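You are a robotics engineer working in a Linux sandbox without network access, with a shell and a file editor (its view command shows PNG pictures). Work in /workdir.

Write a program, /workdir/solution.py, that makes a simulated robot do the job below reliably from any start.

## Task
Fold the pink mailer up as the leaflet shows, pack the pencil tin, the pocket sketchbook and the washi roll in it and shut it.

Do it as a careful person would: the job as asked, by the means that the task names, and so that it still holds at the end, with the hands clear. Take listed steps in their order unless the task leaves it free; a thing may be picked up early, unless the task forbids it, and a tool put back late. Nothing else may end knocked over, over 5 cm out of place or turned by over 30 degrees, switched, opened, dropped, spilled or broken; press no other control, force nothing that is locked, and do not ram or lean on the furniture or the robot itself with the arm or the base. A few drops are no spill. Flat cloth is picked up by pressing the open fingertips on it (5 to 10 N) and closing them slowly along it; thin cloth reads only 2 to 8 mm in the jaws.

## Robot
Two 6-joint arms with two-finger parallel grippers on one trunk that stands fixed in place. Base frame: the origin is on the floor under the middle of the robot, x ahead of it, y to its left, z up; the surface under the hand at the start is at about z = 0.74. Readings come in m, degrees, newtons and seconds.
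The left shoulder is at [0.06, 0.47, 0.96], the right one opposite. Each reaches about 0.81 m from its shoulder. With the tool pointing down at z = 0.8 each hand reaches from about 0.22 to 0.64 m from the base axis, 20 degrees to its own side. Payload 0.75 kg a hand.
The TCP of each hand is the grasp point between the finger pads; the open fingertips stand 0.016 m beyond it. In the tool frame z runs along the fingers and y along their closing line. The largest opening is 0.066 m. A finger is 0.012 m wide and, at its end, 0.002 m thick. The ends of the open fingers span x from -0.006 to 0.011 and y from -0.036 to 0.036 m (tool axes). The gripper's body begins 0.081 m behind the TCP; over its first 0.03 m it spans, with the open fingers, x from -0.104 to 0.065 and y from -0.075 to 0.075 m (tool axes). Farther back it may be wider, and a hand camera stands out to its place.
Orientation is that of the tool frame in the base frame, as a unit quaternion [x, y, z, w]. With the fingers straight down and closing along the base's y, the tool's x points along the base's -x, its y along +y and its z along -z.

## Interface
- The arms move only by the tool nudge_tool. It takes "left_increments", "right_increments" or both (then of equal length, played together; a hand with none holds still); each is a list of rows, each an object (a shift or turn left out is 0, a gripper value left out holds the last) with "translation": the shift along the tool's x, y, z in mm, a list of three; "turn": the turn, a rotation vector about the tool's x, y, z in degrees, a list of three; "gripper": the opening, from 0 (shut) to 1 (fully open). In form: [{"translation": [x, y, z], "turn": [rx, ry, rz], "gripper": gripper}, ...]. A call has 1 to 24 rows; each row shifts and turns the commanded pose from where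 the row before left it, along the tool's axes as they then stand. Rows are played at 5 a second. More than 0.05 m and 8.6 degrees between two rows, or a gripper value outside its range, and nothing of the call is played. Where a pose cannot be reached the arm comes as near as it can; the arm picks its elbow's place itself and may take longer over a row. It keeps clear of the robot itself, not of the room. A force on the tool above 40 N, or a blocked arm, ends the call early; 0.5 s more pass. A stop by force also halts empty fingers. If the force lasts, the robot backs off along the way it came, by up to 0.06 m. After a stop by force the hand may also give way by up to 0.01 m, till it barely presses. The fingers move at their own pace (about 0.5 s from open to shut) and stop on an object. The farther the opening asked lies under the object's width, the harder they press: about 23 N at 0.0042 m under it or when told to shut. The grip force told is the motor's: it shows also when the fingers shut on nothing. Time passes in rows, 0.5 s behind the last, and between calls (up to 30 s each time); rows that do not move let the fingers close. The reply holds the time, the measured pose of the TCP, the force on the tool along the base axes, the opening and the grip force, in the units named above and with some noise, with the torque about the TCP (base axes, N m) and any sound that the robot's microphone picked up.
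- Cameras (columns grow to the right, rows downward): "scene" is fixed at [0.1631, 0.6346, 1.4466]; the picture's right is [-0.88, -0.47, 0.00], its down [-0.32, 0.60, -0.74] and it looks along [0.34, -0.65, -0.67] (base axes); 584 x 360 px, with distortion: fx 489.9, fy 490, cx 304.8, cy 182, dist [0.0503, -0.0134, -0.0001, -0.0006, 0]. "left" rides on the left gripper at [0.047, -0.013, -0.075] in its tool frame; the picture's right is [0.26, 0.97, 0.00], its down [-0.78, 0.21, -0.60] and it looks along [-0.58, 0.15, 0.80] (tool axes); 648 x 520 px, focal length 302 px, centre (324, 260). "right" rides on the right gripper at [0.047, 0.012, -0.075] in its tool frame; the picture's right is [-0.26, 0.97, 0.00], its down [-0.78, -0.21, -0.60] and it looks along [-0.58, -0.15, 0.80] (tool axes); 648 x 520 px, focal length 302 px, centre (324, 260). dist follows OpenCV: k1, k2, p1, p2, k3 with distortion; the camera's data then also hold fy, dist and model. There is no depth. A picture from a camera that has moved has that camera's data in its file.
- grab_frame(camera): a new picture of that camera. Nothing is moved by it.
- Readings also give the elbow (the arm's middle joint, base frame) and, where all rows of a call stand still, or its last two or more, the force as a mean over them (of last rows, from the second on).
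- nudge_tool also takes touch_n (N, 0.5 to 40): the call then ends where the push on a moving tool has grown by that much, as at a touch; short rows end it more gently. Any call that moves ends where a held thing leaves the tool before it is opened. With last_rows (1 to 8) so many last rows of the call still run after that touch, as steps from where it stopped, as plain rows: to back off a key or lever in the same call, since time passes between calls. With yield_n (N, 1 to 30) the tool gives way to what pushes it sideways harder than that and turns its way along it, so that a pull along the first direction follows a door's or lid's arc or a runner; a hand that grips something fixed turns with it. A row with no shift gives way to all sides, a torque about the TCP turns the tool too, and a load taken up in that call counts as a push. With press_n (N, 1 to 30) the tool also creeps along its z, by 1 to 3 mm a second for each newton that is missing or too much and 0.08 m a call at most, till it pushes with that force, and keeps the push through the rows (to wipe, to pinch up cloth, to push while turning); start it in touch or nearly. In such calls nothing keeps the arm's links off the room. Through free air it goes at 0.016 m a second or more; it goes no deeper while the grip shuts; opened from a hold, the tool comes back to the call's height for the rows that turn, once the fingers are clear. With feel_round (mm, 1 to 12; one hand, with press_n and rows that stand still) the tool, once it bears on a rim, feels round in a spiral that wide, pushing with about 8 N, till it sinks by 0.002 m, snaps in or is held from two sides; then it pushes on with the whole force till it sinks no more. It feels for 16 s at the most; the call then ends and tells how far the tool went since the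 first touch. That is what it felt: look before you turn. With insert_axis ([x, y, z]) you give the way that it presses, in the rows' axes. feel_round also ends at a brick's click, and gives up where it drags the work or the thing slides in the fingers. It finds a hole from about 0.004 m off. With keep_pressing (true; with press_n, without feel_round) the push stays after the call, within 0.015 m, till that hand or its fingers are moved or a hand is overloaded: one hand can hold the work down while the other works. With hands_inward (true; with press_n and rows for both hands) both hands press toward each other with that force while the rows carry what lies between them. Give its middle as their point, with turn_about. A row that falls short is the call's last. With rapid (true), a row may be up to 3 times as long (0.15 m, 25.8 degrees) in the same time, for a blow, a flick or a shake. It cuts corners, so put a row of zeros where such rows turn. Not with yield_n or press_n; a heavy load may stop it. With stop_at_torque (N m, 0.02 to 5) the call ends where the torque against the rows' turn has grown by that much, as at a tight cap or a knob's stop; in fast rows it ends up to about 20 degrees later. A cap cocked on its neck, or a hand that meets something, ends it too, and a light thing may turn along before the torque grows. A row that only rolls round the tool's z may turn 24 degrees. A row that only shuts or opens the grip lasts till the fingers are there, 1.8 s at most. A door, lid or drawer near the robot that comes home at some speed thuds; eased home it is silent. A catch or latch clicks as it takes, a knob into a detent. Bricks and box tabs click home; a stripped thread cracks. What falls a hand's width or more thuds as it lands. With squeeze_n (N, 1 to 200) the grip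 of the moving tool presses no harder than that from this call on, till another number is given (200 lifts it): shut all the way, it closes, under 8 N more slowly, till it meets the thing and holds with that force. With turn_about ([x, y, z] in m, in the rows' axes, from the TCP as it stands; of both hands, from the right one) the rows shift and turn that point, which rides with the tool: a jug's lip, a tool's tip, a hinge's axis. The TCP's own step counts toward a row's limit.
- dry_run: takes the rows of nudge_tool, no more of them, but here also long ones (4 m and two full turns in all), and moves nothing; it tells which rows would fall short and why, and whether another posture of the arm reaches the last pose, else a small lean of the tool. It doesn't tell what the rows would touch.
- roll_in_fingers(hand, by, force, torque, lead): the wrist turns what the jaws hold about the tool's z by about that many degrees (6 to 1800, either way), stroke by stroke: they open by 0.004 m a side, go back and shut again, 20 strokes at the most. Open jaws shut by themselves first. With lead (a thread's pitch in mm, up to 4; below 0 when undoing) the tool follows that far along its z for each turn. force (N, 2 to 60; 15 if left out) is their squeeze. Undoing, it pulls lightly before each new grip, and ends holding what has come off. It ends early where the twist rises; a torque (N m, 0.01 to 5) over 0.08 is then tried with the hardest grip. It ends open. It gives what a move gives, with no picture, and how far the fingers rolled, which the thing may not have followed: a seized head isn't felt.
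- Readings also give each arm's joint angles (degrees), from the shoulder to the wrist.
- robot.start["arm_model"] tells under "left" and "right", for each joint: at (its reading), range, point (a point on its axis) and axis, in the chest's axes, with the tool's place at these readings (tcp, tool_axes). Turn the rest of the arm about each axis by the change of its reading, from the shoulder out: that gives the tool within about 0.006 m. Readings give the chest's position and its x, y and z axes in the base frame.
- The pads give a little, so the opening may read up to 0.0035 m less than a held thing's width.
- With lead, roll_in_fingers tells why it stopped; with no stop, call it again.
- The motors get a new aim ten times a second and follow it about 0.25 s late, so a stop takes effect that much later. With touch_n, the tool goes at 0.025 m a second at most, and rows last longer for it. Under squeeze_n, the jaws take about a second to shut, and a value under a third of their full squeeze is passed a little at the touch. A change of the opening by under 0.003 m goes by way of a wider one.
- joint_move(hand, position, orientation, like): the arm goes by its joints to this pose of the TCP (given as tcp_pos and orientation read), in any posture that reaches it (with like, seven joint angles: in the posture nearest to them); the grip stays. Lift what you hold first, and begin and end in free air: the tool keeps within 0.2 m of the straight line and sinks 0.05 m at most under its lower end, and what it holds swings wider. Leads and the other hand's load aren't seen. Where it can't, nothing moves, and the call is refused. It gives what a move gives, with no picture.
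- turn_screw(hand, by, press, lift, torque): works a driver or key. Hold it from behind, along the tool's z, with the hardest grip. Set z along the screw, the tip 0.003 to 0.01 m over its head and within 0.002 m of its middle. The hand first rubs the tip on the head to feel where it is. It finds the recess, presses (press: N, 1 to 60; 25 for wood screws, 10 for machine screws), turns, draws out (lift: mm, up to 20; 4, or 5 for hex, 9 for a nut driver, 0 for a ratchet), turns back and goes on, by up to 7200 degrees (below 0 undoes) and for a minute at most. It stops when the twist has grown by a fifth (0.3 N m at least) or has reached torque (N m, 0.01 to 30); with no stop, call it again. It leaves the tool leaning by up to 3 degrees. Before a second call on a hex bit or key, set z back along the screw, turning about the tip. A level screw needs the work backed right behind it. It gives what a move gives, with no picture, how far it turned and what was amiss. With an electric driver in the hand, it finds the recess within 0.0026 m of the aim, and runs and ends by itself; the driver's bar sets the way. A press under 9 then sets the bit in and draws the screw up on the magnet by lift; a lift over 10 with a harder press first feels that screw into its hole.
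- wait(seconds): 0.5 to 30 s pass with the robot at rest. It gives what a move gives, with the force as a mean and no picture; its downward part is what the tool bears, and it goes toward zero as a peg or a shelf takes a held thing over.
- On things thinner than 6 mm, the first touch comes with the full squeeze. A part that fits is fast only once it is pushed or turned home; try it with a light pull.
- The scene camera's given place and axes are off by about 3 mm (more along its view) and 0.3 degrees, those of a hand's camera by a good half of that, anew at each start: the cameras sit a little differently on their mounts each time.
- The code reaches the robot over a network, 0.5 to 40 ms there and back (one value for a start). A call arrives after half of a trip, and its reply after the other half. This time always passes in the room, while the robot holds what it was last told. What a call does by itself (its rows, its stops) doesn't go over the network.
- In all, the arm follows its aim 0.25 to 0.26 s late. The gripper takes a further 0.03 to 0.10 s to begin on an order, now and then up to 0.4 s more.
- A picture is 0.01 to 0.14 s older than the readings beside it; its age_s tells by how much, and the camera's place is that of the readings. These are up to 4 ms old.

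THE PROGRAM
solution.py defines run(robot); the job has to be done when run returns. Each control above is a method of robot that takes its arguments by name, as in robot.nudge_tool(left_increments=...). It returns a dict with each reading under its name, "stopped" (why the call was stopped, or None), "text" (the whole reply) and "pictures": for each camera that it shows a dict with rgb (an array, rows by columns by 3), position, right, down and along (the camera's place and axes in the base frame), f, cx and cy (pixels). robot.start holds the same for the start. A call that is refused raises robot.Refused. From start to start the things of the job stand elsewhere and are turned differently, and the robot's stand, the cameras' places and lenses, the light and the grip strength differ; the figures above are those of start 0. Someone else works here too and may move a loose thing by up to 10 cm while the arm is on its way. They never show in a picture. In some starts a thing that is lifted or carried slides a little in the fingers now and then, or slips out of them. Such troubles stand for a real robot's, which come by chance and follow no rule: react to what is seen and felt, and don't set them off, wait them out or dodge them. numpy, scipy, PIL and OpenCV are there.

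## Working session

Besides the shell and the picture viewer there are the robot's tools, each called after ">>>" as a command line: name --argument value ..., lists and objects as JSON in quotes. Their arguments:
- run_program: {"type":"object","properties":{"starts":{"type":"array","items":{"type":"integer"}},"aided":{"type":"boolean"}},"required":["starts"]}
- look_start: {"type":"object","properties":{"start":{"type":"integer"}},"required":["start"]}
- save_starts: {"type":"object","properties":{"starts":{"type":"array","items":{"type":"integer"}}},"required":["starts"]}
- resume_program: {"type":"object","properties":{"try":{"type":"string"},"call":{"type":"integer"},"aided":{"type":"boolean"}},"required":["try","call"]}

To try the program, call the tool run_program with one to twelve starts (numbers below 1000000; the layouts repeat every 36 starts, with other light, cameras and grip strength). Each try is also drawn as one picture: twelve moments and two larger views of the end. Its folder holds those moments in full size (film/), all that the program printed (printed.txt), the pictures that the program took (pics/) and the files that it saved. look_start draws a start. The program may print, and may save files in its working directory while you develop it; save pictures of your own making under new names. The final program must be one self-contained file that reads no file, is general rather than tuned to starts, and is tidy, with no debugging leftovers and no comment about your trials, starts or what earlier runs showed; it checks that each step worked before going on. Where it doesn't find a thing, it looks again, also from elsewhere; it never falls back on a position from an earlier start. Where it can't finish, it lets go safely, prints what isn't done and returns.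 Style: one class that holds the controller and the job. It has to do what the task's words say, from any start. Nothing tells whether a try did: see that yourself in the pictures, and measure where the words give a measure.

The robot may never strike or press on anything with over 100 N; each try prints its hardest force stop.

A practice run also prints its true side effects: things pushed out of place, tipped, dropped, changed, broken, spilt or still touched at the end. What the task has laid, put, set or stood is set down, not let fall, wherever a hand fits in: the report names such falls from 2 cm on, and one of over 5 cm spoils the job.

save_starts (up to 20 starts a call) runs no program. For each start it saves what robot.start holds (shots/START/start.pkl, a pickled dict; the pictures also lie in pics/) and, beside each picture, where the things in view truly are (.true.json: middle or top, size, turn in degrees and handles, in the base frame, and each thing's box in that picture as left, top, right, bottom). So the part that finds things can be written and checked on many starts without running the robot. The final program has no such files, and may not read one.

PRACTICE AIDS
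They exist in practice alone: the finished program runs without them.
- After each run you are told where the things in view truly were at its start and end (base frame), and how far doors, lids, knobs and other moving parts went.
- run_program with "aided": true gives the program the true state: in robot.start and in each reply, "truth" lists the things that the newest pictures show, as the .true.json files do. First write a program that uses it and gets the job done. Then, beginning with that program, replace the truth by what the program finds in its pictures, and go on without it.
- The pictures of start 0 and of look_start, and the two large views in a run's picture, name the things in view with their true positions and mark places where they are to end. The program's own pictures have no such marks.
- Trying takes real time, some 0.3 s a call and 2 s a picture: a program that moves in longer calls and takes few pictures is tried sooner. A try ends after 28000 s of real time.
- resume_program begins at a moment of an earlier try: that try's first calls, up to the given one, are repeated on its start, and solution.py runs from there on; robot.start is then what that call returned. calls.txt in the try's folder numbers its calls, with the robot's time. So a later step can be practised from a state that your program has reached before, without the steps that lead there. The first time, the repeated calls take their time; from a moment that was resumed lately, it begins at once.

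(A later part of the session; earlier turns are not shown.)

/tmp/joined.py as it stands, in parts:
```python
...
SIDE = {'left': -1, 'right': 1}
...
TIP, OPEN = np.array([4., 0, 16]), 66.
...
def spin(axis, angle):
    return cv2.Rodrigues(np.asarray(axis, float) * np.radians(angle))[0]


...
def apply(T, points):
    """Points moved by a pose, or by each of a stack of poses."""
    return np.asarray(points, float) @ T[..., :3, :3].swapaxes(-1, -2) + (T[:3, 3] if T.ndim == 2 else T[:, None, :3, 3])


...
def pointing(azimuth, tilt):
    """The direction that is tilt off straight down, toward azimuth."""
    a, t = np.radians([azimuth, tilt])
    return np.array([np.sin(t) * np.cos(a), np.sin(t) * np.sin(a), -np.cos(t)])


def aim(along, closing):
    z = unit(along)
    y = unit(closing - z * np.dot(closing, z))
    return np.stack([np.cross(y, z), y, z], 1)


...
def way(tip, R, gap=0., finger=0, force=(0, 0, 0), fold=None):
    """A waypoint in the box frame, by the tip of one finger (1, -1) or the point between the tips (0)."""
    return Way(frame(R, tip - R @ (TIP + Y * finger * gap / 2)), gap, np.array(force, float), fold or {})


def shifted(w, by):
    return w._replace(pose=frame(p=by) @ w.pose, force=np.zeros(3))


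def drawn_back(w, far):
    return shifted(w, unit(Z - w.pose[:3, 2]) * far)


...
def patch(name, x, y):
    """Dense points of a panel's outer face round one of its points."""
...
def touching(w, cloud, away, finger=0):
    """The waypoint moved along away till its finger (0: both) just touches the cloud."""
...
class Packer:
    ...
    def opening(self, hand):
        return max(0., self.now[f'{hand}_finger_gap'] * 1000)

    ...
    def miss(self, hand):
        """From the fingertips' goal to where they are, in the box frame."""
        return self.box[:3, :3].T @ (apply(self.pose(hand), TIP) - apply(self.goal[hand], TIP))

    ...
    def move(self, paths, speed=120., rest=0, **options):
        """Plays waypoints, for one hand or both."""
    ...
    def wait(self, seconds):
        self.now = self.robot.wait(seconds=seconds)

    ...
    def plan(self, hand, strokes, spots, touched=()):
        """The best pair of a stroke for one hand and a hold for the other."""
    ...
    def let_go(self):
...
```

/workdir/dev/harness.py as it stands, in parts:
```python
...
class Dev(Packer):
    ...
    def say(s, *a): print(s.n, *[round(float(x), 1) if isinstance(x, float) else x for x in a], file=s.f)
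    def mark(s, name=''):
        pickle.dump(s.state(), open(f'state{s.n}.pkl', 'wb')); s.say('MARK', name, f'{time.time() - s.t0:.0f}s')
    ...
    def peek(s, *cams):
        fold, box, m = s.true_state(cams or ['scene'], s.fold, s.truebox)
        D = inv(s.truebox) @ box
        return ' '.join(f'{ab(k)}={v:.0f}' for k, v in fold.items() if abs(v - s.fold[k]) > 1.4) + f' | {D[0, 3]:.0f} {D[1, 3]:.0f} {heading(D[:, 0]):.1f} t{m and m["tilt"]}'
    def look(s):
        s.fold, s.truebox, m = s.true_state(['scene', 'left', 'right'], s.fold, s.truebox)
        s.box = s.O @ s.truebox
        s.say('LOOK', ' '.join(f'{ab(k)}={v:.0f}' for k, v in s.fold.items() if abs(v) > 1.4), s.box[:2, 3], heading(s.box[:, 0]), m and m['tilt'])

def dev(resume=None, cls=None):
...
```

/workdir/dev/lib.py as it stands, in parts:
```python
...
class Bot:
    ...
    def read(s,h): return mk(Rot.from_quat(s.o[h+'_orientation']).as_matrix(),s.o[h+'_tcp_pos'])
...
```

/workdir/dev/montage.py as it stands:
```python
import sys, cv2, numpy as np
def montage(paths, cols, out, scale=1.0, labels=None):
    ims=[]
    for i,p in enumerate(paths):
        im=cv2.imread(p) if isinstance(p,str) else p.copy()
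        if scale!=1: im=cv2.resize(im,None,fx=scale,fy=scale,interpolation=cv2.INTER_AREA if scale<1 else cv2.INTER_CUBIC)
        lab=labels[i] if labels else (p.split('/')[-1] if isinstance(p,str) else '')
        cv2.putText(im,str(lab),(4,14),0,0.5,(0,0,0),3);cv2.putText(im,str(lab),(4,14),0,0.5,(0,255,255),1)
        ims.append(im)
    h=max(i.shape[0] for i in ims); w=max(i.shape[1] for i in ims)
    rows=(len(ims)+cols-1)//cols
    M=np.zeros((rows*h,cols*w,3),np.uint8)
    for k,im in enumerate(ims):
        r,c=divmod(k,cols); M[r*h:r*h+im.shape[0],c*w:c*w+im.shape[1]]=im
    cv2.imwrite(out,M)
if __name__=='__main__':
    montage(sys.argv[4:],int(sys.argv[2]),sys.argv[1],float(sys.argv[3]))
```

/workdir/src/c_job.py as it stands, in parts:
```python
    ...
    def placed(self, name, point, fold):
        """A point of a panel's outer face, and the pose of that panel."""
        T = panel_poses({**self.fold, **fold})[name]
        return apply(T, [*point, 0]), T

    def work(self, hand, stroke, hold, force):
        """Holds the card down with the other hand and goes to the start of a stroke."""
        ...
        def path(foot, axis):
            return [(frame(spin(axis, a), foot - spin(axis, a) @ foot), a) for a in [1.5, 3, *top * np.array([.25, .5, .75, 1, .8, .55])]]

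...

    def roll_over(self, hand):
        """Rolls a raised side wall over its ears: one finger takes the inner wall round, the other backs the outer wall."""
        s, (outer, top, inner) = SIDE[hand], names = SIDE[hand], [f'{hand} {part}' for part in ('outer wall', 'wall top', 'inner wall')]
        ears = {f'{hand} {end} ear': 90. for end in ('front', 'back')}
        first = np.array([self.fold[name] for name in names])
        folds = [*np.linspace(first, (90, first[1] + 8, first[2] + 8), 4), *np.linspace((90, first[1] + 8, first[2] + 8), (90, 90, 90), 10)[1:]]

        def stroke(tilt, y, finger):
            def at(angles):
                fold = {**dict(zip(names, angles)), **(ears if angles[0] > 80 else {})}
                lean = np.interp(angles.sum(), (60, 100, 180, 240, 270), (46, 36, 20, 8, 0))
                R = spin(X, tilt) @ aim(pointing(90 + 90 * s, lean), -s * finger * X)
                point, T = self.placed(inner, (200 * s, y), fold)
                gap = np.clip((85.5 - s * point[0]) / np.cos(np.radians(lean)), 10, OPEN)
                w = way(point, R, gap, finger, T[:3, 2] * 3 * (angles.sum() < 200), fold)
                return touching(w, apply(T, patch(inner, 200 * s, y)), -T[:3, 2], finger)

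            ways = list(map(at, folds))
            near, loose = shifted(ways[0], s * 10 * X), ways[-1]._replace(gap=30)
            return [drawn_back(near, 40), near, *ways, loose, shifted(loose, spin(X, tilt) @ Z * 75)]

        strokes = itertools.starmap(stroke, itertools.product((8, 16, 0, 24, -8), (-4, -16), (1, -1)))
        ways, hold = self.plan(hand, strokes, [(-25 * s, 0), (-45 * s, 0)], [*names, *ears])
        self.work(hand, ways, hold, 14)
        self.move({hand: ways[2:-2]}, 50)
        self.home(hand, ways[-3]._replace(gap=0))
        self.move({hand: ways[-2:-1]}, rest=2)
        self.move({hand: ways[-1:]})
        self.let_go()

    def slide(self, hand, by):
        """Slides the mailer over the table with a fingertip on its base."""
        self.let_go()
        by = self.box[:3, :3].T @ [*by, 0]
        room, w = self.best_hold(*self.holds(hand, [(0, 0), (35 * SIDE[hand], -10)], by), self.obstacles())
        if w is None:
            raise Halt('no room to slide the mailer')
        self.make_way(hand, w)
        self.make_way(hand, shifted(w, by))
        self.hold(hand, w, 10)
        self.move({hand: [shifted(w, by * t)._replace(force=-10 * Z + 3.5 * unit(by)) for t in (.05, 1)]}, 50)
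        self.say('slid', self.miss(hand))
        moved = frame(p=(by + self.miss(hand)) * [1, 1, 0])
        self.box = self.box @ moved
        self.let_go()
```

```bash
cd /workdir && for r in 050 051 052; do echo == $r; cat runs/${r}_start29/out.txt | grep -v -e travel -e '^[0-9]* force' | sed 's/array//g; s/np.float64//g; s/  */ /g' | cut -c1-220; done; cat dev/show.py; cat dev/fake.py
```

```text
== 050
308 plan right 5.0 hold [-45. 0. 4.3] [ 27.6 0. -96.1]
319 [50, 1, 16] 10 10.1 [-6. -3. 3.] RFE=76 ROW=54 | 0 0 0.2 t0
321 [63, 4, 18] 10 10.1 [-5.9 -3.2 5.3] RFE=82 ROW=68 | 0 0 0.2 t0
323 [77, 7, 21] 10 10.1 [-4.1 -4. 1.2] RFE=86 ROW=81 RWT=4 RIW=19 | 0 1 0.2 t0
325 [90, 9, 24] 32 32.6 [-2.7 -4.6 0.2] RFE=90 RBE=90 ROW=90 RWT=9 RIW=28 | 0 1 0.2 t0
327 [90, 18, 31] 44 44.7 [-2.1 -3.8 -0. ] RFE=90 RBE=90 ROW=90 RWT=14 RIW=38 | 0 1 0.2 t0
329 [90, 27, 38] 52 52.6 [-1.2 -2.9 0.1] RFE=90 RBE=90 ROW=90 RWT=16 RIW=52 | 0 1 -0.2 t0
331 [90, 36, 46] 56 56.8 [ 1.3 -2.4 -1.4] RFE=89 RBE=89 ROW=90 RWT=16 RIW=70 | 0 1 -0.2 t0
333 [90, 45, 53] 57 56.8 [ 3. -1.9 -3. ] RFE=90 RBE=90 ROW=90 RWT=16 RIW=89 | 0 1 -0.2 t0
335 [90, 54, 60] 53 52.8 [0.5 1.1 2.2] RFE=90 RBE=90 ROW=90 RWT=14 RIW=100 | 1 1 -0.2 t0
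337 [90, 63, 68] 46 44.4 [1.1 2.3 2.1] RFE=90 RBE=90 ROW=90 RWT=12 RIW=118 | 1 1 -0.2 t0
339 [90, 72, 75] 36 37.7 [-0.6 2. 3.3] RFE=90 RBE=90 ROW=90 RWT=13 RIW=130 | 0 1 -0.1 t0
340 NOTE stopped in row 1 (right hand): the held thing left the tool; the commanded pose is now the measured one
340 STOP stopped in row 1 (right hand): the held thing left the tool; the commanded pose is now the measured one
340 Traceback (most recent call last):
 File "/workdir/dev/harness.py", line 77, in run
 try: f(d)
 File "solution.py", line 8, in job
 s.roll_over(side); s.look(); s.mark()
 File "/tmp/joined.py", line 759, in roll_over
 self.move({hand: [w]}, 50)
 File "/tmp/joined.py", line 418, in move
 raise Halt(self.now['stopped'])
RuntimeError: stopped in row 1 (right hand): the held thing left the tool; the commanded pose is now the measured one

340 MARK end 40s
== 051
308 plan right 5.0 hold [-45. 0. 4.3] [ 27.6 0. -96.1]
316 [50, 1, 16] 10 10.1 [-6.2 -3.2 3.8] [-4.8 5.6 19.9] 
317 [63, 4, 18] 10 10.1 [-5.4 -3.2 4.4] [-4.5 5.4 20.5] 
318 [77, 7, 21] 10 10.1 [-4.4 -3.7 1.3] [-3.5 5.5 20.2] 
319 [90, 9, 24] 32 32.3 [-2.8 -4.1 0.1] [-3.6 5.6 19.6] 
320 [90, 18, 31] 44 44.4 [-2.5 -3.5 0.6] [-4. 5.9 20.1] 
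321 [90, 27, 38] 52 52.6 [-1.2 -2.7 0.1] [-3.5 5.4 20.9] 
322 [90, 36, 46] 56 56.6 [ 1.3 -2.2 -1.6] [-3.6 4.6 19.8] 
323 [90, 45, 53] 57 56.4 [ 3.2 -2.1 -2.7] [-3.2 5.1 19.8] 
324 [90, 54, 60] 53 52.9 [0.7 0.9 1.7] [-4.1 5.9 20.9] 
325 [90, 63, 68] 46 44.3 [1.2 2.3 1.1] [-3.4 5. 20.8] 
327 [90, 72, 75] 36 38.9 [-0.6 2.1 3.3] [-2.4 3.9 20.5] RFE=90 RBE=90 ROW=90 RWT=13 RIW=128 | 0 1 -0.1 t0
329 [90, 81, 83] 24 20.9 [1. 3.6 6.3] [-2.5 3. 19.7] RFE=90 RBE=90 ROW=90 RWT=35 RIW=126 | 0 1 -0.1 t0
331 [90, 90, 90] 10 14.6 [-1.8 4.2 7.4] [-3.6 4.6 20.8] RFE=90 RBE=90 ROW=90 RWT=47 RIW=123 | 0 1 -0.1 t0
333 pinched 9.0 [0.9 4.3 6.1] RFE=90 RBE=90 ROW=90 RWT=54 RIW=124 | 0 1 -0.1 t0
340 LOOK FW=75 BW=70 L=6 LFE=76 LBE=66 LIW=11 RFE=75 RBE=74 RLW=18 ROW=52 RWT=26 RIW=71 [396. -53.4] -88.5 0
340 MARK 35s
340 plan left 5.0 hold [10. 0. 3.7] [ -8.9 10.7 -99. ]
340 tool [ 37.5 0. -92.7]
351 pressed [ 4.1 1. -1.4] [ 1.8 -1.8 -0.1] BW=67 LFE=90 LBE=90 LOW=90 LWT=10 LIW=28 | -0 0 0.2 t0
357 LOOK FW=75 BW=67 L=6 LFE=76 LBE=69 LOW=50 LIW=15 RFE=75 RBE=74 RLW=18 ROW=52 RWT=25 RIW=71 [396.4 -53. ] -88.3 0
357 MARK 65s
357 Traceback (most recent call last):
 File "/workdir/dev/harness.py", line 77, in run
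 try: f(d)
 File "solution.py", line 8, in job
 s.roll_over(side); s.look(); s.mark()
 File "/tmp/joined.py", line 762, in roll_over
 ways, hold = self.plan(hand, strokes, [(-25 * s, 0), (-45 * s, 0)], [*names, *ears])
 File "/tmp/joined.py", line 548, in plan
 raise Halt('no room for the hands')
RuntimeError: no room for the hands

357 MARK end 68s
== 052
308 plan right 5.0 hold [-45. 0. 4.3] [ 27.6 0. -96.1]
319 pinch 12.9 25.4 [-1.1 7.1 9.5] [-1.9 -4.1 12.6] RFE=90 RBE=90 ROW=90 RWT=49 RIW=123 | 1 1 -0.2 t0
319 MARK 21s
321 wait 7.9 33.3 [1.4 7.3 8.2] [-2.8 -4.8 12.7] BW=69 RFE=90 RBE=90 ROW=90 RWT=56 RIW=123 | 1 1 -0.2 t0
324 regrip 17.3 5.7 [-2.7 1.1 1.1] [ 2.3 3.9 -7.3] BW=69 RFE=90 RBE=90 ROW=90 RWT=46 RIW=122 | 1 1 -0.1 t0
326 drag 8 14 15.7 5.7 [-1.3 -0.6 -4. ] [4.9 5. 6.2] FW=76 BW=69 RFE=90 RBE=90 ROW=90 RWT=50 RIW=122 | 1 1 -0.1 t0
329 regrip 13.0 11.3 [-0.3 0.8 3.8] [ 0.2 1.2 -0.2] FW=77 BW=68 RFE=90 RBE=90 ROW=90 RWT=50 RIW=122 | 1 1 -0.2 t0
331 drag 13 22 10.1 9.9 [ 2.2 -1.4 -8.7] [ 6.8 6.3 10.4] FW=77 BW=68 RFE=90 RBE=90 ROW=90 RWT=55 RIW=123 | 2 1 -0.2 t0
334 regrip 8.1 30.8 [ 3.2 -1.4 -1.8] [ 0.8 0.3 -1.1] FW=77 BW=68 RFE=90 RBE=90 ROW=90 RWT=57 RIW=123 | 2 2 0.6 t0
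336 drag 200 26 8.1 30.5 [ 3.6 -0.2 3.8] [-5.4 -7.2 35.8] FW=78 BW=68 RFE=90 RBE=90 ROW=90 RWT=58 RIW=122 | 2 2 0.6 t0
343 LOOK FW=78 BW=68 L=6 LFE=76 LBE=66 LIW=11 RFE=77 RBE=74 RLW=18 ROW=51 RWT=32 RIW=72 [396.6 -54.8] -88.1 0
343 MARK 60s
343 MARK end 60s
import sys,glob,pickle,cv2,numpy as np
sys.path.insert(0,'/workdir/dev')
from montage import montage
# show.py RUN cols scale n,n,n [x0,y0,x1,y1]
run=sorted(glob.glob(f'/workdir/runs/{sys.argv[1]}*'))[-1]
log=pickle.load(open(run+'/log.pkl','rb'))
ns=[int(x) for x in sys.argv[4].split(',')] if len(sys.argv)>4 and sys.argv[4]!='all' else [r['n'] for r in log]
c=[int(x) for x in sys.argv[5].split(',')] if len(sys.argv)>5 else None
rs=[r for r in log if r['n'] in ns]
ims=[np.ascontiguousarray((r['pic']['rgb'][c[1]:c[3],c[0]:c[2]] if c else r['pic']['rgb'])[:,:,::-1]) for r in rs]
montage(ims,int(sys.argv[2]),'/workdir/view/a.png',float(sys.argv[3]),[f"{r['n']} {r['cam']}" for r in rs])
print([(r['n'],r['cam'][0]) for r in log])
import sys; sys.path.insert(0,'/workdir/dev')
from harness import *
class FakeRobot:
    def __init__(s,n=29):
        s.start=pickle.load(open(f'/workdir/shots/{n}/start.pkl','rb')); s.o={k:v for k,v in s.start.items() if k not in('pictures','truth','text')}; s.o['stopped']=None; s.calls=0; s.rows=0
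        s.T={h:frame(Rotation.from_quat(s.o[h+'_orientation']).as_matrix(),np.array(s.o[h+'_tcp_pos'])*1000) for h in HANDS}
    def nudge_tool(s,**a):
        s.calls+=1
        for h in HANDS:
            for r in a.get(h+'_increments',[]):
                s.rows+=1
                assert norm(r.get('translation',[0,0,0]))<=50 and norm(r.get('turn',[0,0,0]))<=8.6
                s.T[h]=s.T[h]@frame(spin(r.get('turn',[0,0,0]),1),r.get('translation',[0,0,0]))
                if 'gripper' in r: s.o[h+'_finger_gap']=max(r['gripper']*.066,.06*('squeeze_n' in a))
            q=inverse(h,s.T[h]); s.o[h+'_joint angles']=np.insert(q,2,0); s.o[h+'_tcp_pos']=s.T[h][:3,3]/1000; s.o[h+'_orientation']=Rotation.from_matrix(s.T[h][:3,:3]).as_quat()
        return dict(s.o)
    def wait(s,seconds): return dict(s.o)
class Off(Packer):
    quiet=('pinched','closed','carried','pressed','slid','travel','tool')
    def __init__(s,box,**fold):
        super().__init__(FakeRobot()); s.box=box; s.t=time.time()
        s.bias={h:np.zeros(6) for h in HANDS}
        s.set(**fold)
    def set(s,**fold):
        for k in CREASES:
            if ab(k) in fold: s.fold[k]=float(fold[ab(k)])
    def say(s,*a):
        if isinstance(a[0],list): return
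        if a[0]=='travel' and a[2]<5 or a[0] not in s.quiet: print(*[round(float(x),1) if isinstance(x,float) else x for x in a],f'({time.time()-s.t:.1f}s)'); s.t=time.time()
    def peek(s,*a): return ''
    def miss(s,h): return np.zeros(3)
    def explain(s,hand,ways,touched):
        out=[]
        for w in ways:
            fold={**s.fold,**w.fold}; P=panel_poses(fold); q=inverse(hand,s.box@w.pose)
            t=[(s.reach(hand,w.pose[None],w.gap)[0],'reach%s'%np.minimum(q-LIMITS[0],LIMITS[1]-q).argmin())]
            for n in CREASES:
                c=apply(P[n],panel_points(n)); c=c[c[:,2]>5]
                t.append((hand_distance(w.pose,w.gap,c,BODY)-5,'B'+ab(n)))
                if n not in touched: t.append((hand_distance(w.pose,w.gap,c,FINGERS)+2,'F'+ab(n)))
            out.append('%.0f:%s'%min(t))
        print('   ',' '.join(out),ways[1].pose[:3,2].round(2)*100,ways[-2].pose[:3,2].round(2)*100,ways[1].pose[:3,0].round(1))
    def plan(s,hand,strokes,spots,touched=()):
        strokes=list(strokes)
        try: return super().plan(hand,strokes,spots,touched)
        except Halt:
            s.explain(hand,max(strokes,key=lambda k:s.clearance(hand,k,touched)),touched); raise
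    def work(s,hand,ways,hold,force):
        touched=[k for w in ways for k in w.fold]+['right lid wing']*('back wall' in ways[3].fold)+[f'{h} inner wall' for h in HANDS if f'{h} outer wall' in ways[3].fold]
        s.explain(hand,ways,touched)
        H=hold.pose; t=[(s.reach(OTHER[hand],H[None],0)[0],'reach'),(hand_distance(H,0,widened(np.concatenate([s.arm_points(hand,w) for w in ways]),8)),'hand'),(hand_distance(H,0,card_shell(s.fold)),'shell')]
        for n in CREASES: t.append((min(hand_distance(H,0,(lambda c:c[c[:,2]>5])(apply(panel_poses({**s.fold,**w.fold})[n],panel_points(n)))) for w in ways),ab(n)))
        print('      holder',['%.0f:%s'%x for x in sorted(t)[:4]],H[:3,0].round(1)); super().work(hand,ways,hold,force)
```

```bash
cd /workdir && python - <<'E'
s=open('src/c_job.py').read()
a=s.index("    def roll_over"); b=s.index("    def slide")
s=s[:a]+'''    def roll_over(self, hand):
        """Rolls a raised side wall over its ears: one finger takes the inner wall round, the other backs the outer wall.

        The finger first pushes close to the double crease, so that both of its lines give and the tab reaches its slot.
        """
        s, names = SIDE[hand], [f'{hand} {part}' for part in ('outer wall', 'wall top', 'inner wall')]
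        ears = {f'{hand} {end} ear': 90. for end in ('front', 'back')}
        first = np.array([self.fold[name] for name in names])
        stages = [(*angles, 163, 2) for angles in np.linspace(first, (90, first[1] + 8, first[2] + 6), 4)]
        stages += [(90, top, max(inner, first[2] + 6), x, load) for top, inner, x, load in (
            (max(30, first[1] + 10), 25, 163, 8), (55, 28, 163, 8), (80, 30, 163, 7), (84, 31, 175, 4), (87, 32, 188, 3),
            (90, 33, 200, 2), (90, 46, 200, 2), (90, 58, 200, 2), (90, 70, 200, 2), (90, 80, 200, 2), (90, 90, 200, 0))]

        def stroke(tilt, y, finger):
            def at(outer, top, inner, x, load):
                fold = {**dict(zip(names, (outer, top, inner))), **(ears if outer > 80 else {})}
                lean = np.interp(outer + top + inner, (60, 100, 180, 240, 270), (46, 36, 20, 8, 0))
                R = spin(X, tilt) @ aim(pointing(90 + 90 * s, lean), -s * finger * X)
                point, T = self.placed(names[2], (x * s, y), fold)
                gap = np.clip((np.interp(x, (163, 200), (91, 85.5)) - s * point[0]) / np.cos(np.radians(lean)), 10, OPEN)
                w = way(point, R, gap, finger, T[:3, 2] * load, fold)
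                return touching(w, apply(T, patch(names[2], x * s, y)), -T[:3, 2], finger)

            ways = list(itertools.starmap(at, stages))
            near, loose = shifted(ways[0], s * 10 * X), ways[-1]._replace(gap=30)
            return [drawn_back(near, 40), near, *ways, loose, shifted(loose, spin(X, tilt) @ Z * 75)]

        strokes = itertools.starmap(stroke, itertools.product((8, 16, 0, 24, -8), (-4, -16), (1, -1)))
        ways, hold = self.plan(hand, strokes, [(-25 * s, 0), (-45 * s, 0)], [*names, *ears])
        self.work(hand, ways, hold, 22)
        self.roll(hand, ways[2:-2])
        self.move({hand: ways[-2:-1]}, rest=2)
        self.move({hand: ways[-1:]})
        self.let_go()

'''+s[b:]
open('src/c_job.py','w').write(s)
E
cat > solution.py <<'E'
import sys; sys.path.insert(0,'/workdir/dev')
from harness import *
class D(Dev):
    def roll(s,hand,ways):
        def tell(t): s.say(t,round(s.opening(hand)),s.miss(hand).round(),s.miss(s.holding).round(),np.array(s.now[hand+'_force']).round(),s.peek(hand))
        for w in ways:
            s.move({hand:[w]},50); tell([round(v) for v in list(w.fold.values())[:3]])
        s.move({hand:[w._replace(gap=0)]},rest=4); tell('pinch'); s.mark()
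def job(s):
    s.fold['right outer wall']=50.
    s.roll_over('right'); s.look(); s.mark()
run=dev(('049_start29',308),D)(job)
E
```

```text
(no output)
```

>>> resume_program --try "049_start29" --call 308 --aided true

```text
start 29: the program ran to its end; ended at 631 s after 48 calls; force stops 0; side effects: none; picture: runs/053_start29/film.png
truly, at the start (base frame, m): pink mailer middle [0.366, -0.065, 0.741], turned -102.0 degrees; pencil tin middle [0.52, 0.273, 0.754], turned -90.0 degrees; pink mailer inside top [0.37, -0.066, 0.743], turned -102.0 degrees; pocket sketchbook middle [0.367, 0.285, 0.754], turned -11.0 degrees; washi roll middle [0.445, 0.279, 0.754], turned -95.0 degrees; pink mailer front wall middle [0.286, -0.048, 0.741], turned to 0.0 degrees (shut 90.0, open 0.0); pink mailer back wall middle [0.448, -0.083, 0.741], turned to -0.0 degrees (shut 90.0, open 0.0); pink mailer right outer wall middle [0.342, -0.178, 0.741], turned to -0.0 degrees (shut 90.0, open 0.0); pink mailer right front ear middle [0.265, -0.148, 0.741], turned to -0.0 degrees (shut 90.0, open 0.0); order board middle [0.445, 0.279, 0.745], turned -95.0 degrees; pink mailer left front ear middle [0.308, 0.052, 0.741], turned to -0.0 degrees (shut 90.0, open 0.0); pink mailer left outer wall middle [0.39, 0.047, 0.741], turned to -0.0 degrees (shut 90.0, open 0.0); pink mailer right back ear middle [0.425, -0.182, 0.741], turned to 0.0 degrees (shut 90.0, open 0.0); pink mailer right wall top middle [0.335, -0.212, 0.741], turned to -0.0 degrees (shut 90.0, open 0.0); pink mailer left back ear middle [0.468, 0.018, 0.741], turned to 0.0 degrees (shut 90.0, open 0.0); pink mailer left wall top middle [0.398, 0.081, 0.741], turned to -0.0 degrees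 (shut 90.0, open 0.0)
truly, at the end (base frame, m): pink mailer middle [0.394, -0.058, 0.741], turned -89.0 degrees; pencil tin middle [0.52, 0.273, 0.754], turned -90.0 degrees; pink mailer inside top [0.398, -0.058, 0.743], turned -89.0 degrees; pocket sketchbook middle [0.367, 0.285, 0.754], turned -11.0 degrees; washi roll middle [0.445, 0.279, 0.754], turned -95.0 degrees; pink mailer right inner wall middle [0.396, -0.152, 0.812], turned to 68.7 degrees (shut 90.0, open 0.0); pink mailer left front ear middle [0.354, 0.027, 0.776], turned to 76.1 degrees (shut 90.0, open 0.0); pink mailer right wall top middle [0.396, -0.18, 0.795], turned to 32.3 degrees (shut 90.0, open 0.0); pink mailer right front ear middle [0.357, -0.144, 0.776], turned to 75.4 degrees (shut 90.0, open 0.0); pink mailer left back ear middle [0.435, 0.032, 0.777], turned to 65.6 degrees (shut 90.0, open 0.0); pink mailer right outer wall middle [0.396, -0.16, 0.767], turned to 52.9 degrees (shut 90.0, open 0.0); pink mailer right back ear middle [0.438, -0.143, 0.777], turned to 73.7 degrees (shut 90.0, open 0.0); pink mailer left outer wall middle [0.392, 0.057, 0.742], turned to 0.1 degrees (shut 90.0, open 0.0); pink mailer front wall middle [0.334, -0.059, 0.772], turned to 74.7 degrees (shut 90.0, open 0.0); pink mailer right lid wing middle [0.476, -0.15, 0.85], turned to 18.0 degrees (shut 90.0, open 0.0); pink mailer back wall middle [0.457, -0.057, 0.771], turned to 68.8 degrees (shut 90.0, open 0.0)
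truly, parts that move: pink mailer front wall turns from 90 (shut) to 0 (open) degrees: 0 at the start, 0 to 74.9 on the way, 74.7 at the end; pink mailer back wall turns from 90 (shut) to 0 (open) degrees: -0 at the start, -0 to 70.3 on the way, 68.8 at the end; pink mailer right outer wall turns from 90 (shut) to 0 (open) degrees: -0 at the start, -0 to 95.1 on the way, 52.9 at the end; pink mailer right front ear turns from 90 (shut) to 0 (open) degrees: -0 at the start, -0 to 108.6 on the way, 75.4 at the end; pink mailer left front ear turns from 90 (shut) to 0 (open) degrees: -0 at the start, -0 to 76.1 on the way, 76.1 at the end; pink mailer left outer wall turns from 90 (shut) to 0 (open) degrees: -0 at the start, -0 to 0.1 on the way, 0.1 at the end; pink mailer right back ear turns from 90 (shut) to 0 (open) degrees: 0 at the start, 0 to 104.8 on the way, 73.7 at the end; pink mailer right wall top turns from 90 (shut) to 0 (open) degrees: -0 at the start, -0 to 63.9 on the way, 32.3 at the end
```

```bash
cd /workdir && ./o | grep -v -e travel -e force
```

```text
308 plan right 3.2 hold [-45. 0. 4.9] [ 40.7 0. -91.4]
319 [50, 1, 16] 10 [-4. -2. 3.] [-3. 0. -1.] [-2. -2. 2.] ROW=54 | -0 -0 -0.1 t0
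321 [63, 4, 18] 10 [-4. -1. 4.] [-3. 0. -1.] [ 1. -1. -3.] RFE=82 RBE=80 ROW=68 | -0 -0 -0.1 t0
323 [77, 7, 20] 10 [-3. -1. 3.] [-3. 0. -1.] [-0. -0. -3.] RFE=86 RBE=86 ROW=81 | -0 -0 -0.1 t0
325 [90, 9, 22] 15 [-0. -1. 1.] [-3. 0. -2.] [-4. -5. 3.] RFE=95 RBE=94 ROW=92 RWT=6 RIW=20 | -0 -0 -0.1 t0
327 [90, 30, 25] 19 [-2. -1. 0.] [-3. 0. -2.] [-1. -6. 8.] RFE=109 RBE=105 ROW=95 RWT=13 RIW=28 | -0 -0 -0.1 t0
329 [90, 55, 28] 24 [-0. -1. -1.] [-3. 0. -2.] [-2. -2. 6.] RFE=100 RBE=98 ROW=92 RWT=55 RIW=32 | -0 -0 -0.1 t0
331 [90, 80, 30] 24 [ 2. -1. -1.] [-3. 0. -2.] [-2. 0. 7.] RFE=88 RBE=88 ROW=86 RWT=64 RIW=60 | -0 -0 -0.1 t0
333 [90, 84, 31] 35 [ 4. -1. -1.] [-3. 0. -2.] [-3. -1. 4.] RFE=88 RBE=88 ROW=86 RWT=61 RIW=64 | -0 -0 -0.1 t0
335 [90, 87, 32] 43 [ 5. -1. -1.] [-3. 0. -2.] [-2. -2. 4.] RFE=88 RBE=88 ROW=87 RWT=58 RIW=71 | -0 -0 -0.1 t0
337 [90, 90, 33] 51 [ 3. 0. -0.] [-3. 0. -2.] [-3. -3. 2.] RFE=88 RBE=88 ROW=87 RWT=57 RIW=72 | -0 -0 -0.1 t0
339 [90, 90, 46] 41 [4. 2. 0.] [-3. 0. -2.] [-3. -2. 3.] RFE=89 RBE=89 ROW=88 RWT=62 RIW=79 | -0 -0 -0.1 t0
341 [90, 90, 58] 36 [3. 2. 1.] [-3. 0. -2.] [-4. -2. 4.] RFE=89 RBE=89 ROW=89 RWT=61 RIW=91 | -0 -0 -0.1 t0
343 [90, 90, 70] 27 [1. 2. 3.] [-2. 0. -2.] [-2. -0. 3.] RFE=89 RBE=89 ROW=89 RWT=57 RIW=103 | -0 -0 -0.1 t0
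345 [90, 90, 80] 21 [-1. 2. 5.] [-3. 0. -2.] [-3. 0. 5.] RFE=89 RBE=89 ROW=90 RWT=53 RIW=111 | -0 -0 -0.1 t0
347 [90, 90, 90] 9 [0. 2. 4.] [-3. 0. -2.] [-4. -5. 6.] RFE=90 RBE=90 ROW=90 RWT=56 RIW=123 | -0 -0 -0.1 t0
349 pinch 8 [1. 2. 4.] [-3. 0. -2.] [-5. -6. 7.] RFE=90 RBE=90 ROW=90 RWT=56 RIW=123 | -0 -0 -0.1 t0
349 MARK 45s
356 LOOK FW=75 BW=69 L=6 LFE=76 LBE=66 LIW=11 RFE=75 RBE=74 RLW=18 ROW=53 RWT=32 RIW=69 [394.8 -52.6] -88.7 0
356 MARK 52s
356 MARK end 52s
```

```bash
cd /workdir && for r in 045 046 047 048 049; do echo == $r; cat runs/${r}_start29/out.txt | grep -e LOOK -e pressed | sed 's/array//g; s/np.float64//g; s/  */ /g' | cut -c1-150; done; grep -E '^(186|195|292|308)[ .:]' runs/049_start29/calls.txt | cut -c1-100; sed -n 1,3p runs/049_start29/calls.txt | cut -c1-200
```

```text
== 045
162 pressed [-1.3 0.1 -1.1] [-0. 2.5 -0.8] FW=144 LFE=-20 RFE=-20 | 0 2 1.1 t0
168 LOOK FW=85 BW=47 LFE=-7 LIW=11 RFE=-7 RLW=18 RIW=14 [391.7 -94.4] -88.1 0
180 pressed [-0.3 1.8 2. ] [-1.8 -0.1 -1.1] FW=76 L=18 LBE=-7 LWT=1 | -0 0 0.3 t0
186 LOOK FW=75 BW=82 L=7 LFE=-7 LIW=11 RFE=-7 RLW=18 RIW=14 [391. -93.9] -88.0 0
== 046
195 LOOK FW=75 BW=77 L=6 LFE=-7 LIW=11 RFE=-7 RLW=18 RIW=14 [393.5 -53.6] -88.8 0
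207 pressed [ -2.4 -11.9 -5.6] [-7.1 7.3 -1. ] FW=102 RFE=17 RWT=2 | -7 9 6.2 t0
214 LOOK FW=85 BW=77 L=6 LFE=-7 LIW=11 RFE=9 RLW=18 RIW=14 [402.1 -45.9] -82.3 0
229 pressed [ 1.6 -3.4 -1.5] [ 0.9 2.6 -0.3] FW=79 LFE=127 | -1 1 -0.0 t0
235 LOOK FW=75 BW=77 L=6 LFE=75 LIW=11 RFE=9 RLW=18 RIW=14 [403.1 -45.1] -82.3 0
== 047
239 LOOK FW=85 BW=77 L=6 LFE=-7 LIW=11 RFE=6 RLW=18 RIW=14 [402.3 -45.5] -83.0 0
== 048
205 pressed [-3.2 -4. -2.2] [-0.9 -0.5 -1.5] FW=79 RFE=125 | -1 0 -0.1 t0
211 LOOK FW=79 BW=77 L=6 LFE=-7 LIW=11 RFE=74 RLW=18 RIW=14 [392.8 -52.6] -88.7 0
226 pressed [ 7.1 -4.9 0.5] [-0.4 0.8 -0.4] FW=77 LFE=129 | -0 1 -0.2 t0
232 LOOK FW=77 BW=77 L=6 LFE=76 LIW=11 RFE=74 RLW=18 RIW=14 [393.6 -52.2] -88.9 0
246 pressed [ 0.9 -1.8 2.8] [ 1.8 -0.9 -0.3] BW=70 RFE=79 RBE=48 | 0 0 -0.0 t0
252 LOOK FW=76 BW=70 L=6 LFE=76 LIW=11 RFE=74 RBE=35 RLW=18 RIW=14 [393.6 -52. ] -88.9 0
266 pressed [-2.8 1.6 0.3] [-0.1 -0.4 -0.2] BW=72 LBE=112 | -0 0 0.2 t0
272 LOOK FW=76 BW=73 L=6 LFE=76 LBE=66 LIW=11 RFE=74 RBE=35 RLW=18 RIW=14 [394.4 -51.6] -88.7 0
== 049
286 pressed [-2.8 1.9 1.7] [ 0.6 0. -0.7] BW=71 RBE=125 | 1 0 -0.2 t0
292 LOOK FW=76 BW=70 L=6 LFE=76 LBE=66 LIW=11 RFE=74 RBE=74 RLW=18 RIW=14 [394.6 -51.8] -88.7 0
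302 pressed [-1.1 -0.3 0.1] [ 0.1 1.8 -0.6] RFE=90 RBE=90 ROW=90 RWT=9 RIW=28 | 1 0 0.0 t0
308 LOOK FW=75 BW=70 L=6 LFE=76 LBE=66 LIW=11 RFE=74 RBE=74 RLW=18 RIW=16 [394.8 -52.6] -88.6 0
186 321.6 s grab_frame
195 331.9 s grab_frame
292 542.5 s grab_frame
308 584.8 s grab_frame
1 1.4 s nudge_tool
2 4.3 s nudge_tool
3 4.3 s grab_frame
```

```bash
cd /workdir && cat > solution.py <<'E'
def run(robot):
    f=open('out.txt','w')
    for dt in (0,2,4,8,16,30,30):
        if dt: robot.wait(seconds=dt)
        t={}
        for c in ('scene','left','right'):
            o=robot.grab_frame(camera=c); t.update({k['name'][12:]:k.get('now') for k in o['truth']})
        print(o['time_s'],t.get('front wall'),t.get('back wall'),t.get('right front ear'),file=f)
E
grep -E '^(16[2-9]) ' runs/045_start29/calls.txt | tr '\n' ';'
```

```text
162 276.8 s grab_frame;163 278.8 s nudge_tool;164 280.1 s nudge_tool;165 281.2 s nudge_tool;166 281.3 s grab_frame;167 281.3 s grab_frame;168 281.3 s grab_frame;169 285.8 s nudge_tool;
```

>>> resume_program --try "045_start29" --call 168 --aided true

```text
start 29: the program crashed; ended at 281 s after 3 calls; force stops 0; side effects: none; picture: runs/054_start29/film.png
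truly, at the start (base frame, m): pink mailer middle [0.366, -0.065, 0.741], turned -102.0 degrees; pencil tin middle [0.52, 0.273, 0.754], turned -90.0 degrees; pink mailer inside top [0.37, -0.066, 0.743], turned -102.0 degrees; pocket sketchbook middle [0.367, 0.285, 0.754], turned -11.0 degrees; washi roll middle [0.445, 0.279, 0.754], turned -95.0 degrees; pink mailer front wall middle [0.286, -0.048, 0.741], turned to 0.0 degrees (shut 90.0, open 0.0); pink mailer back wall middle [0.448, -0.083, 0.741], turned to -0.0 degrees (shut 90.0, open 0.0); pink mailer right outer wall middle [0.342, -0.178, 0.741], turned to -0.0 degrees (shut 90.0, open 0.0); pink mailer right front ear middle [0.265, -0.148, 0.741], turned to -0.0 degrees (shut 90.0, open 0.0); order board middle [0.445, 0.279, 0.745], turned -95.0 degrees; pink mailer left front ear middle [0.308, 0.052, 0.741], turned to -0.0 degrees (shut 90.0, open 0.0); pink mailer left outer wall middle [0.39, 0.047, 0.741], turned to -0.0 degrees (shut 90.0, open 0.0); pink mailer right back ear middle [0.425, -0.182, 0.741], turned to 0.0 degrees (shut 90.0, open 0.0); pink mailer right wall top middle [0.335, -0.212, 0.741], turned to -0.0 degrees (shut 90.0, open 0.0); pink mailer left back ear middle [0.468, 0.018, 0.741], turned to 0.0 degrees (shut 90.0, open 0.0); pink mailer left wall top middle [0.398, 0.081, 0.741], turned to -0.0 degrees (shut 90.0, open 0.0)
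truly, at the end (base frame, m): pink mailer middle [0.39, -0.1, 0.741], turned -88.0 degrees; pencil tin middle [0.52, 0.273, 0.754], turned -90.0 degrees; pink mailer inside top [0.394, -0.1, 0.743], turned -88.0 degrees; pocket sketchbook middle [0.367, 0.285, 0.754], turned -11.0 degrees; washi roll middle [0.445, 0.279, 0.754], turned -95.0 degrees; pink mailer left back ear middle [0.459, 0.005, 0.763], turned to 0.1 degrees (shut 90.0, open 0.0); pink mailer front wall middle [0.336, -0.101, 0.773], turned to 85.1 degrees (shut 90.0, open 0.0); pink mailer left lid wing middle [0.516, -0.001, 0.824], turned to 0.1 degrees (shut 90.0, open 0.0); pink mailer left outer wall middle [0.387, 0.015, 0.742], turned to 0.2 degrees (shut 90.0, open 0.0); pink mailer left front ear middle [0.33, 0.001, 0.771], turned to -7.3 degrees (shut 90.0, open 0.0); pink mailer back wall middle [0.464, -0.098, 0.765], turned to 46.8 degrees (shut 90.0, open 0.0); pink mailer left wall top middle [0.386, 0.05, 0.742], turned to -0.8 degrees (shut 90.0, open 0.0); pink mailer right front ear middle [0.337, -0.204, 0.771], turned to -7.3 degrees (shut 90.0, open 0.0); pink mailer lid middle [0.519, -0.096, 0.824], turned to 0.3 degrees (shut 90.0, open 0.0); pink mailer left inner wall middle [0.385, 0.083, 0.747], turned to 11.0 degrees (shut 90.0, open 0.0); pink mailer right outer wall middle [0.394, -0.215, 0.742], turned to 0.0 degrees (shut 90.0, open 0.0)
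truly, parts that move: pink mailer front wall turns from 90 (shut) to 0 (open) degrees: 0 at the start, 0 to 143.7 on the way, 85.1 at the end; pink mailer back wall turns from 90 (shut) to 0 (open) degrees: -0 at the start, -0 to 47 on the way, 46.8 at the end; pink mailer right outer wall turns from 90 (shut) to 0 (open) degrees: -0 at the start, -0 to 0.1 on the way, 0 at the end; pink mailer right front ear turns from 90 (shut) to 0 (open) degrees: -0 at the start, -20 to 0.1 on the way, -7.3 at the end; pink mailer left front ear turns from 90 (shut) to 0 (open) degrees: -0 at the start, -20 to 0.1 on the way, -7.3 at the end; pink mailer left outer wall turns from 90 (shut) to 0 (open) degrees: -0 at the start, -0 to 0.2 on the way, 0.2 at the end; pink mailer right back ear turns from 90 (shut) to 0 (open) degrees: 0 at the start, 0 to 0 on the way, 0 at the end; pink mailer right wall top turns from 90 (shut) to 0 (open) degrees: -0 at the start, -0.2 to -0 on the way, -0.2 at the end
Traceback (most recent call last):
  File "solution.py", line 8, in run
    print(o['time_s'],t.get('front wall'),t.get('back wall'),t.get('right front ear'),file=f)
          ~^^^^^^^^^^
KeyError: 'time_s'
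```

```bash
cd /workdir && ./o
```

```text
(no output)
```

```bash
cd /workdir && sed -i "s/o\['time_s'\]/dt/" solution.py
```

```text
(no output)
```

>>> resume_program --try "045_start29" --call 168 --aided true

```text
start 29: the program ran to its end; ended at 375 s after 27 calls; force stops 0; side effects: none; picture: runs/055_start29/film.png
truly, at the start (base frame, m): pink mailer middle [0.366, -0.065, 0.741], turned -102.0 degrees; pencil tin middle [0.52, 0.273, 0.754], turned -90.0 degrees; pink mailer inside top [0.37, -0.066, 0.743], turned -102.0 degrees; pocket sketchbook middle [0.367, 0.285, 0.754], turned -11.0 degrees; washi roll middle [0.445, 0.279, 0.754], turned -95.0 degrees; pink mailer front wall middle [0.286, -0.048, 0.741], turned to 0.0 degrees (shut 90.0, open 0.0); pink mailer back wall middle [0.448, -0.083, 0.741], turned to -0.0 degrees (shut 90.0, open 0.0); pink mailer right outer wall middle [0.342, -0.178, 0.741], turned to -0.0 degrees (shut 90.0, open 0.0); pink mailer right front ear middle [0.265, -0.148, 0.741], turned to -0.0 degrees (shut 90.0, open 0.0); order board middle [0.445, 0.279, 0.745], turned -95.0 degrees; pink mailer left front ear middle [0.308, 0.052, 0.741], turned to -0.0 degrees (shut 90.0, open 0.0); pink mailer left outer wall middle [0.39, 0.047, 0.741], turned to -0.0 degrees (shut 90.0, open 0.0); pink mailer right back ear middle [0.425, -0.182, 0.741], turned to 0.0 degrees (shut 90.0, open 0.0); pink mailer right wall top middle [0.335, -0.212, 0.741], turned to -0.0 degrees (shut 90.0, open 0.0); pink mailer left back ear middle [0.468, 0.018, 0.741], turned to 0.0 degrees (shut 90.0, open 0.0); pink mailer left wall top middle [0.398, 0.081, 0.741], turned to -0.0 degrees (shut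 90.0, open 0.0)
truly, at the end (base frame, m): pink mailer middle [0.39, -0.1, 0.741], turned -88.0 degrees; pencil tin middle [0.52, 0.273, 0.754], turned -90.0 degrees; pink mailer inside top [0.394, -0.1, 0.743], turned -88.0 degrees; pocket sketchbook middle [0.367, 0.285, 0.754], turned -11.0 degrees; washi roll middle [0.445, 0.279, 0.754], turned -95.0 degrees; pink mailer left back ear middle [0.459, 0.005, 0.763], turned to 0.1 degrees (shut 90.0, open 0.0); pink mailer front wall middle [0.336, -0.101, 0.773], turned to 85.1 degrees (shut 90.0, open 0.0); pink mailer left lid wing middle [0.516, -0.001, 0.824], turned to 0.1 degrees (shut 90.0, open 0.0); pink mailer left outer wall middle [0.387, 0.015, 0.742], turned to 0.2 degrees (shut 90.0, open 0.0); pink mailer left front ear middle [0.33, 0.001, 0.771], turned to -7.3 degrees (shut 90.0, open 0.0); pink mailer back wall middle [0.464, -0.098, 0.765], turned to 46.8 degrees (shut 90.0, open 0.0); pink mailer left wall top middle [0.386, 0.05, 0.742], turned to -0.8 degrees (shut 90.0, open 0.0); pink mailer lid middle [0.519, -0.096, 0.824], turned to 0.3 degrees (shut 90.0, open 0.0); pink mailer right front ear middle [0.337, -0.204, 0.771], turned to -7.3 degrees (shut 90.0, open 0.0); pink mailer left inner wall middle [0.385, 0.083, 0.747], turned to 11.0 degrees (shut 90.0, open 0.0); pink mailer right outer wall middle [0.394, -0.215, 0.742], turned to 0.0 degrees (shut 90.0, open 0.0)
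truly, parts that move: pink mailer front wall turns from 90 (shut) to 0 (open) degrees: 0 at the start, 0 to 85.1 on the way, 85.1 at the end; pink mailer back wall turns from 90 (shut) to 0 (open) degrees: -0 at the start, -0 to 46.8 on the way, 46.8 at the end; pink mailer right outer wall turns from 90 (shut) to 0 (open) degrees: -0 at the start, -0 to -0 on the way, 0 at the end; pink mailer right front ear turns from 90 (shut) to 0 (open) degrees: -0 at the start, -7.3 to -0 on the way, -7.3 at the end; pink mailer left front ear turns from 90 (shut) to 0 (open) degrees: -0 at the start, -7.3 to -0 on the way, -7.3 at the end; pink mailer left outer wall turns from 90 (shut) to 0 (open) degrees: -0 at the start, -0 to 0.2 on the way, 0.2 at the end; pink mailer right back ear turns from 90 (shut) to 0 (open) degrees: 0 at the start, 0 to 0 on the way, 0 at the end; pink mailer right wall top turns from 90 (shut) to 0 (open) degrees: -0 at the start, -0 to -0 on the way, -0 at the end
```

```bash
cd /workdir && ./o
```

```text
0 85.1 46.8 -7.3
2 85.1 46.8 -7.3
4 85.1 46.8 -7.3
8 85.1 46.8 -7.3
16 85.1 46.8 -7.3
30 85.1 46.8 -7.3
30 85.1 46.8 -7.3
```

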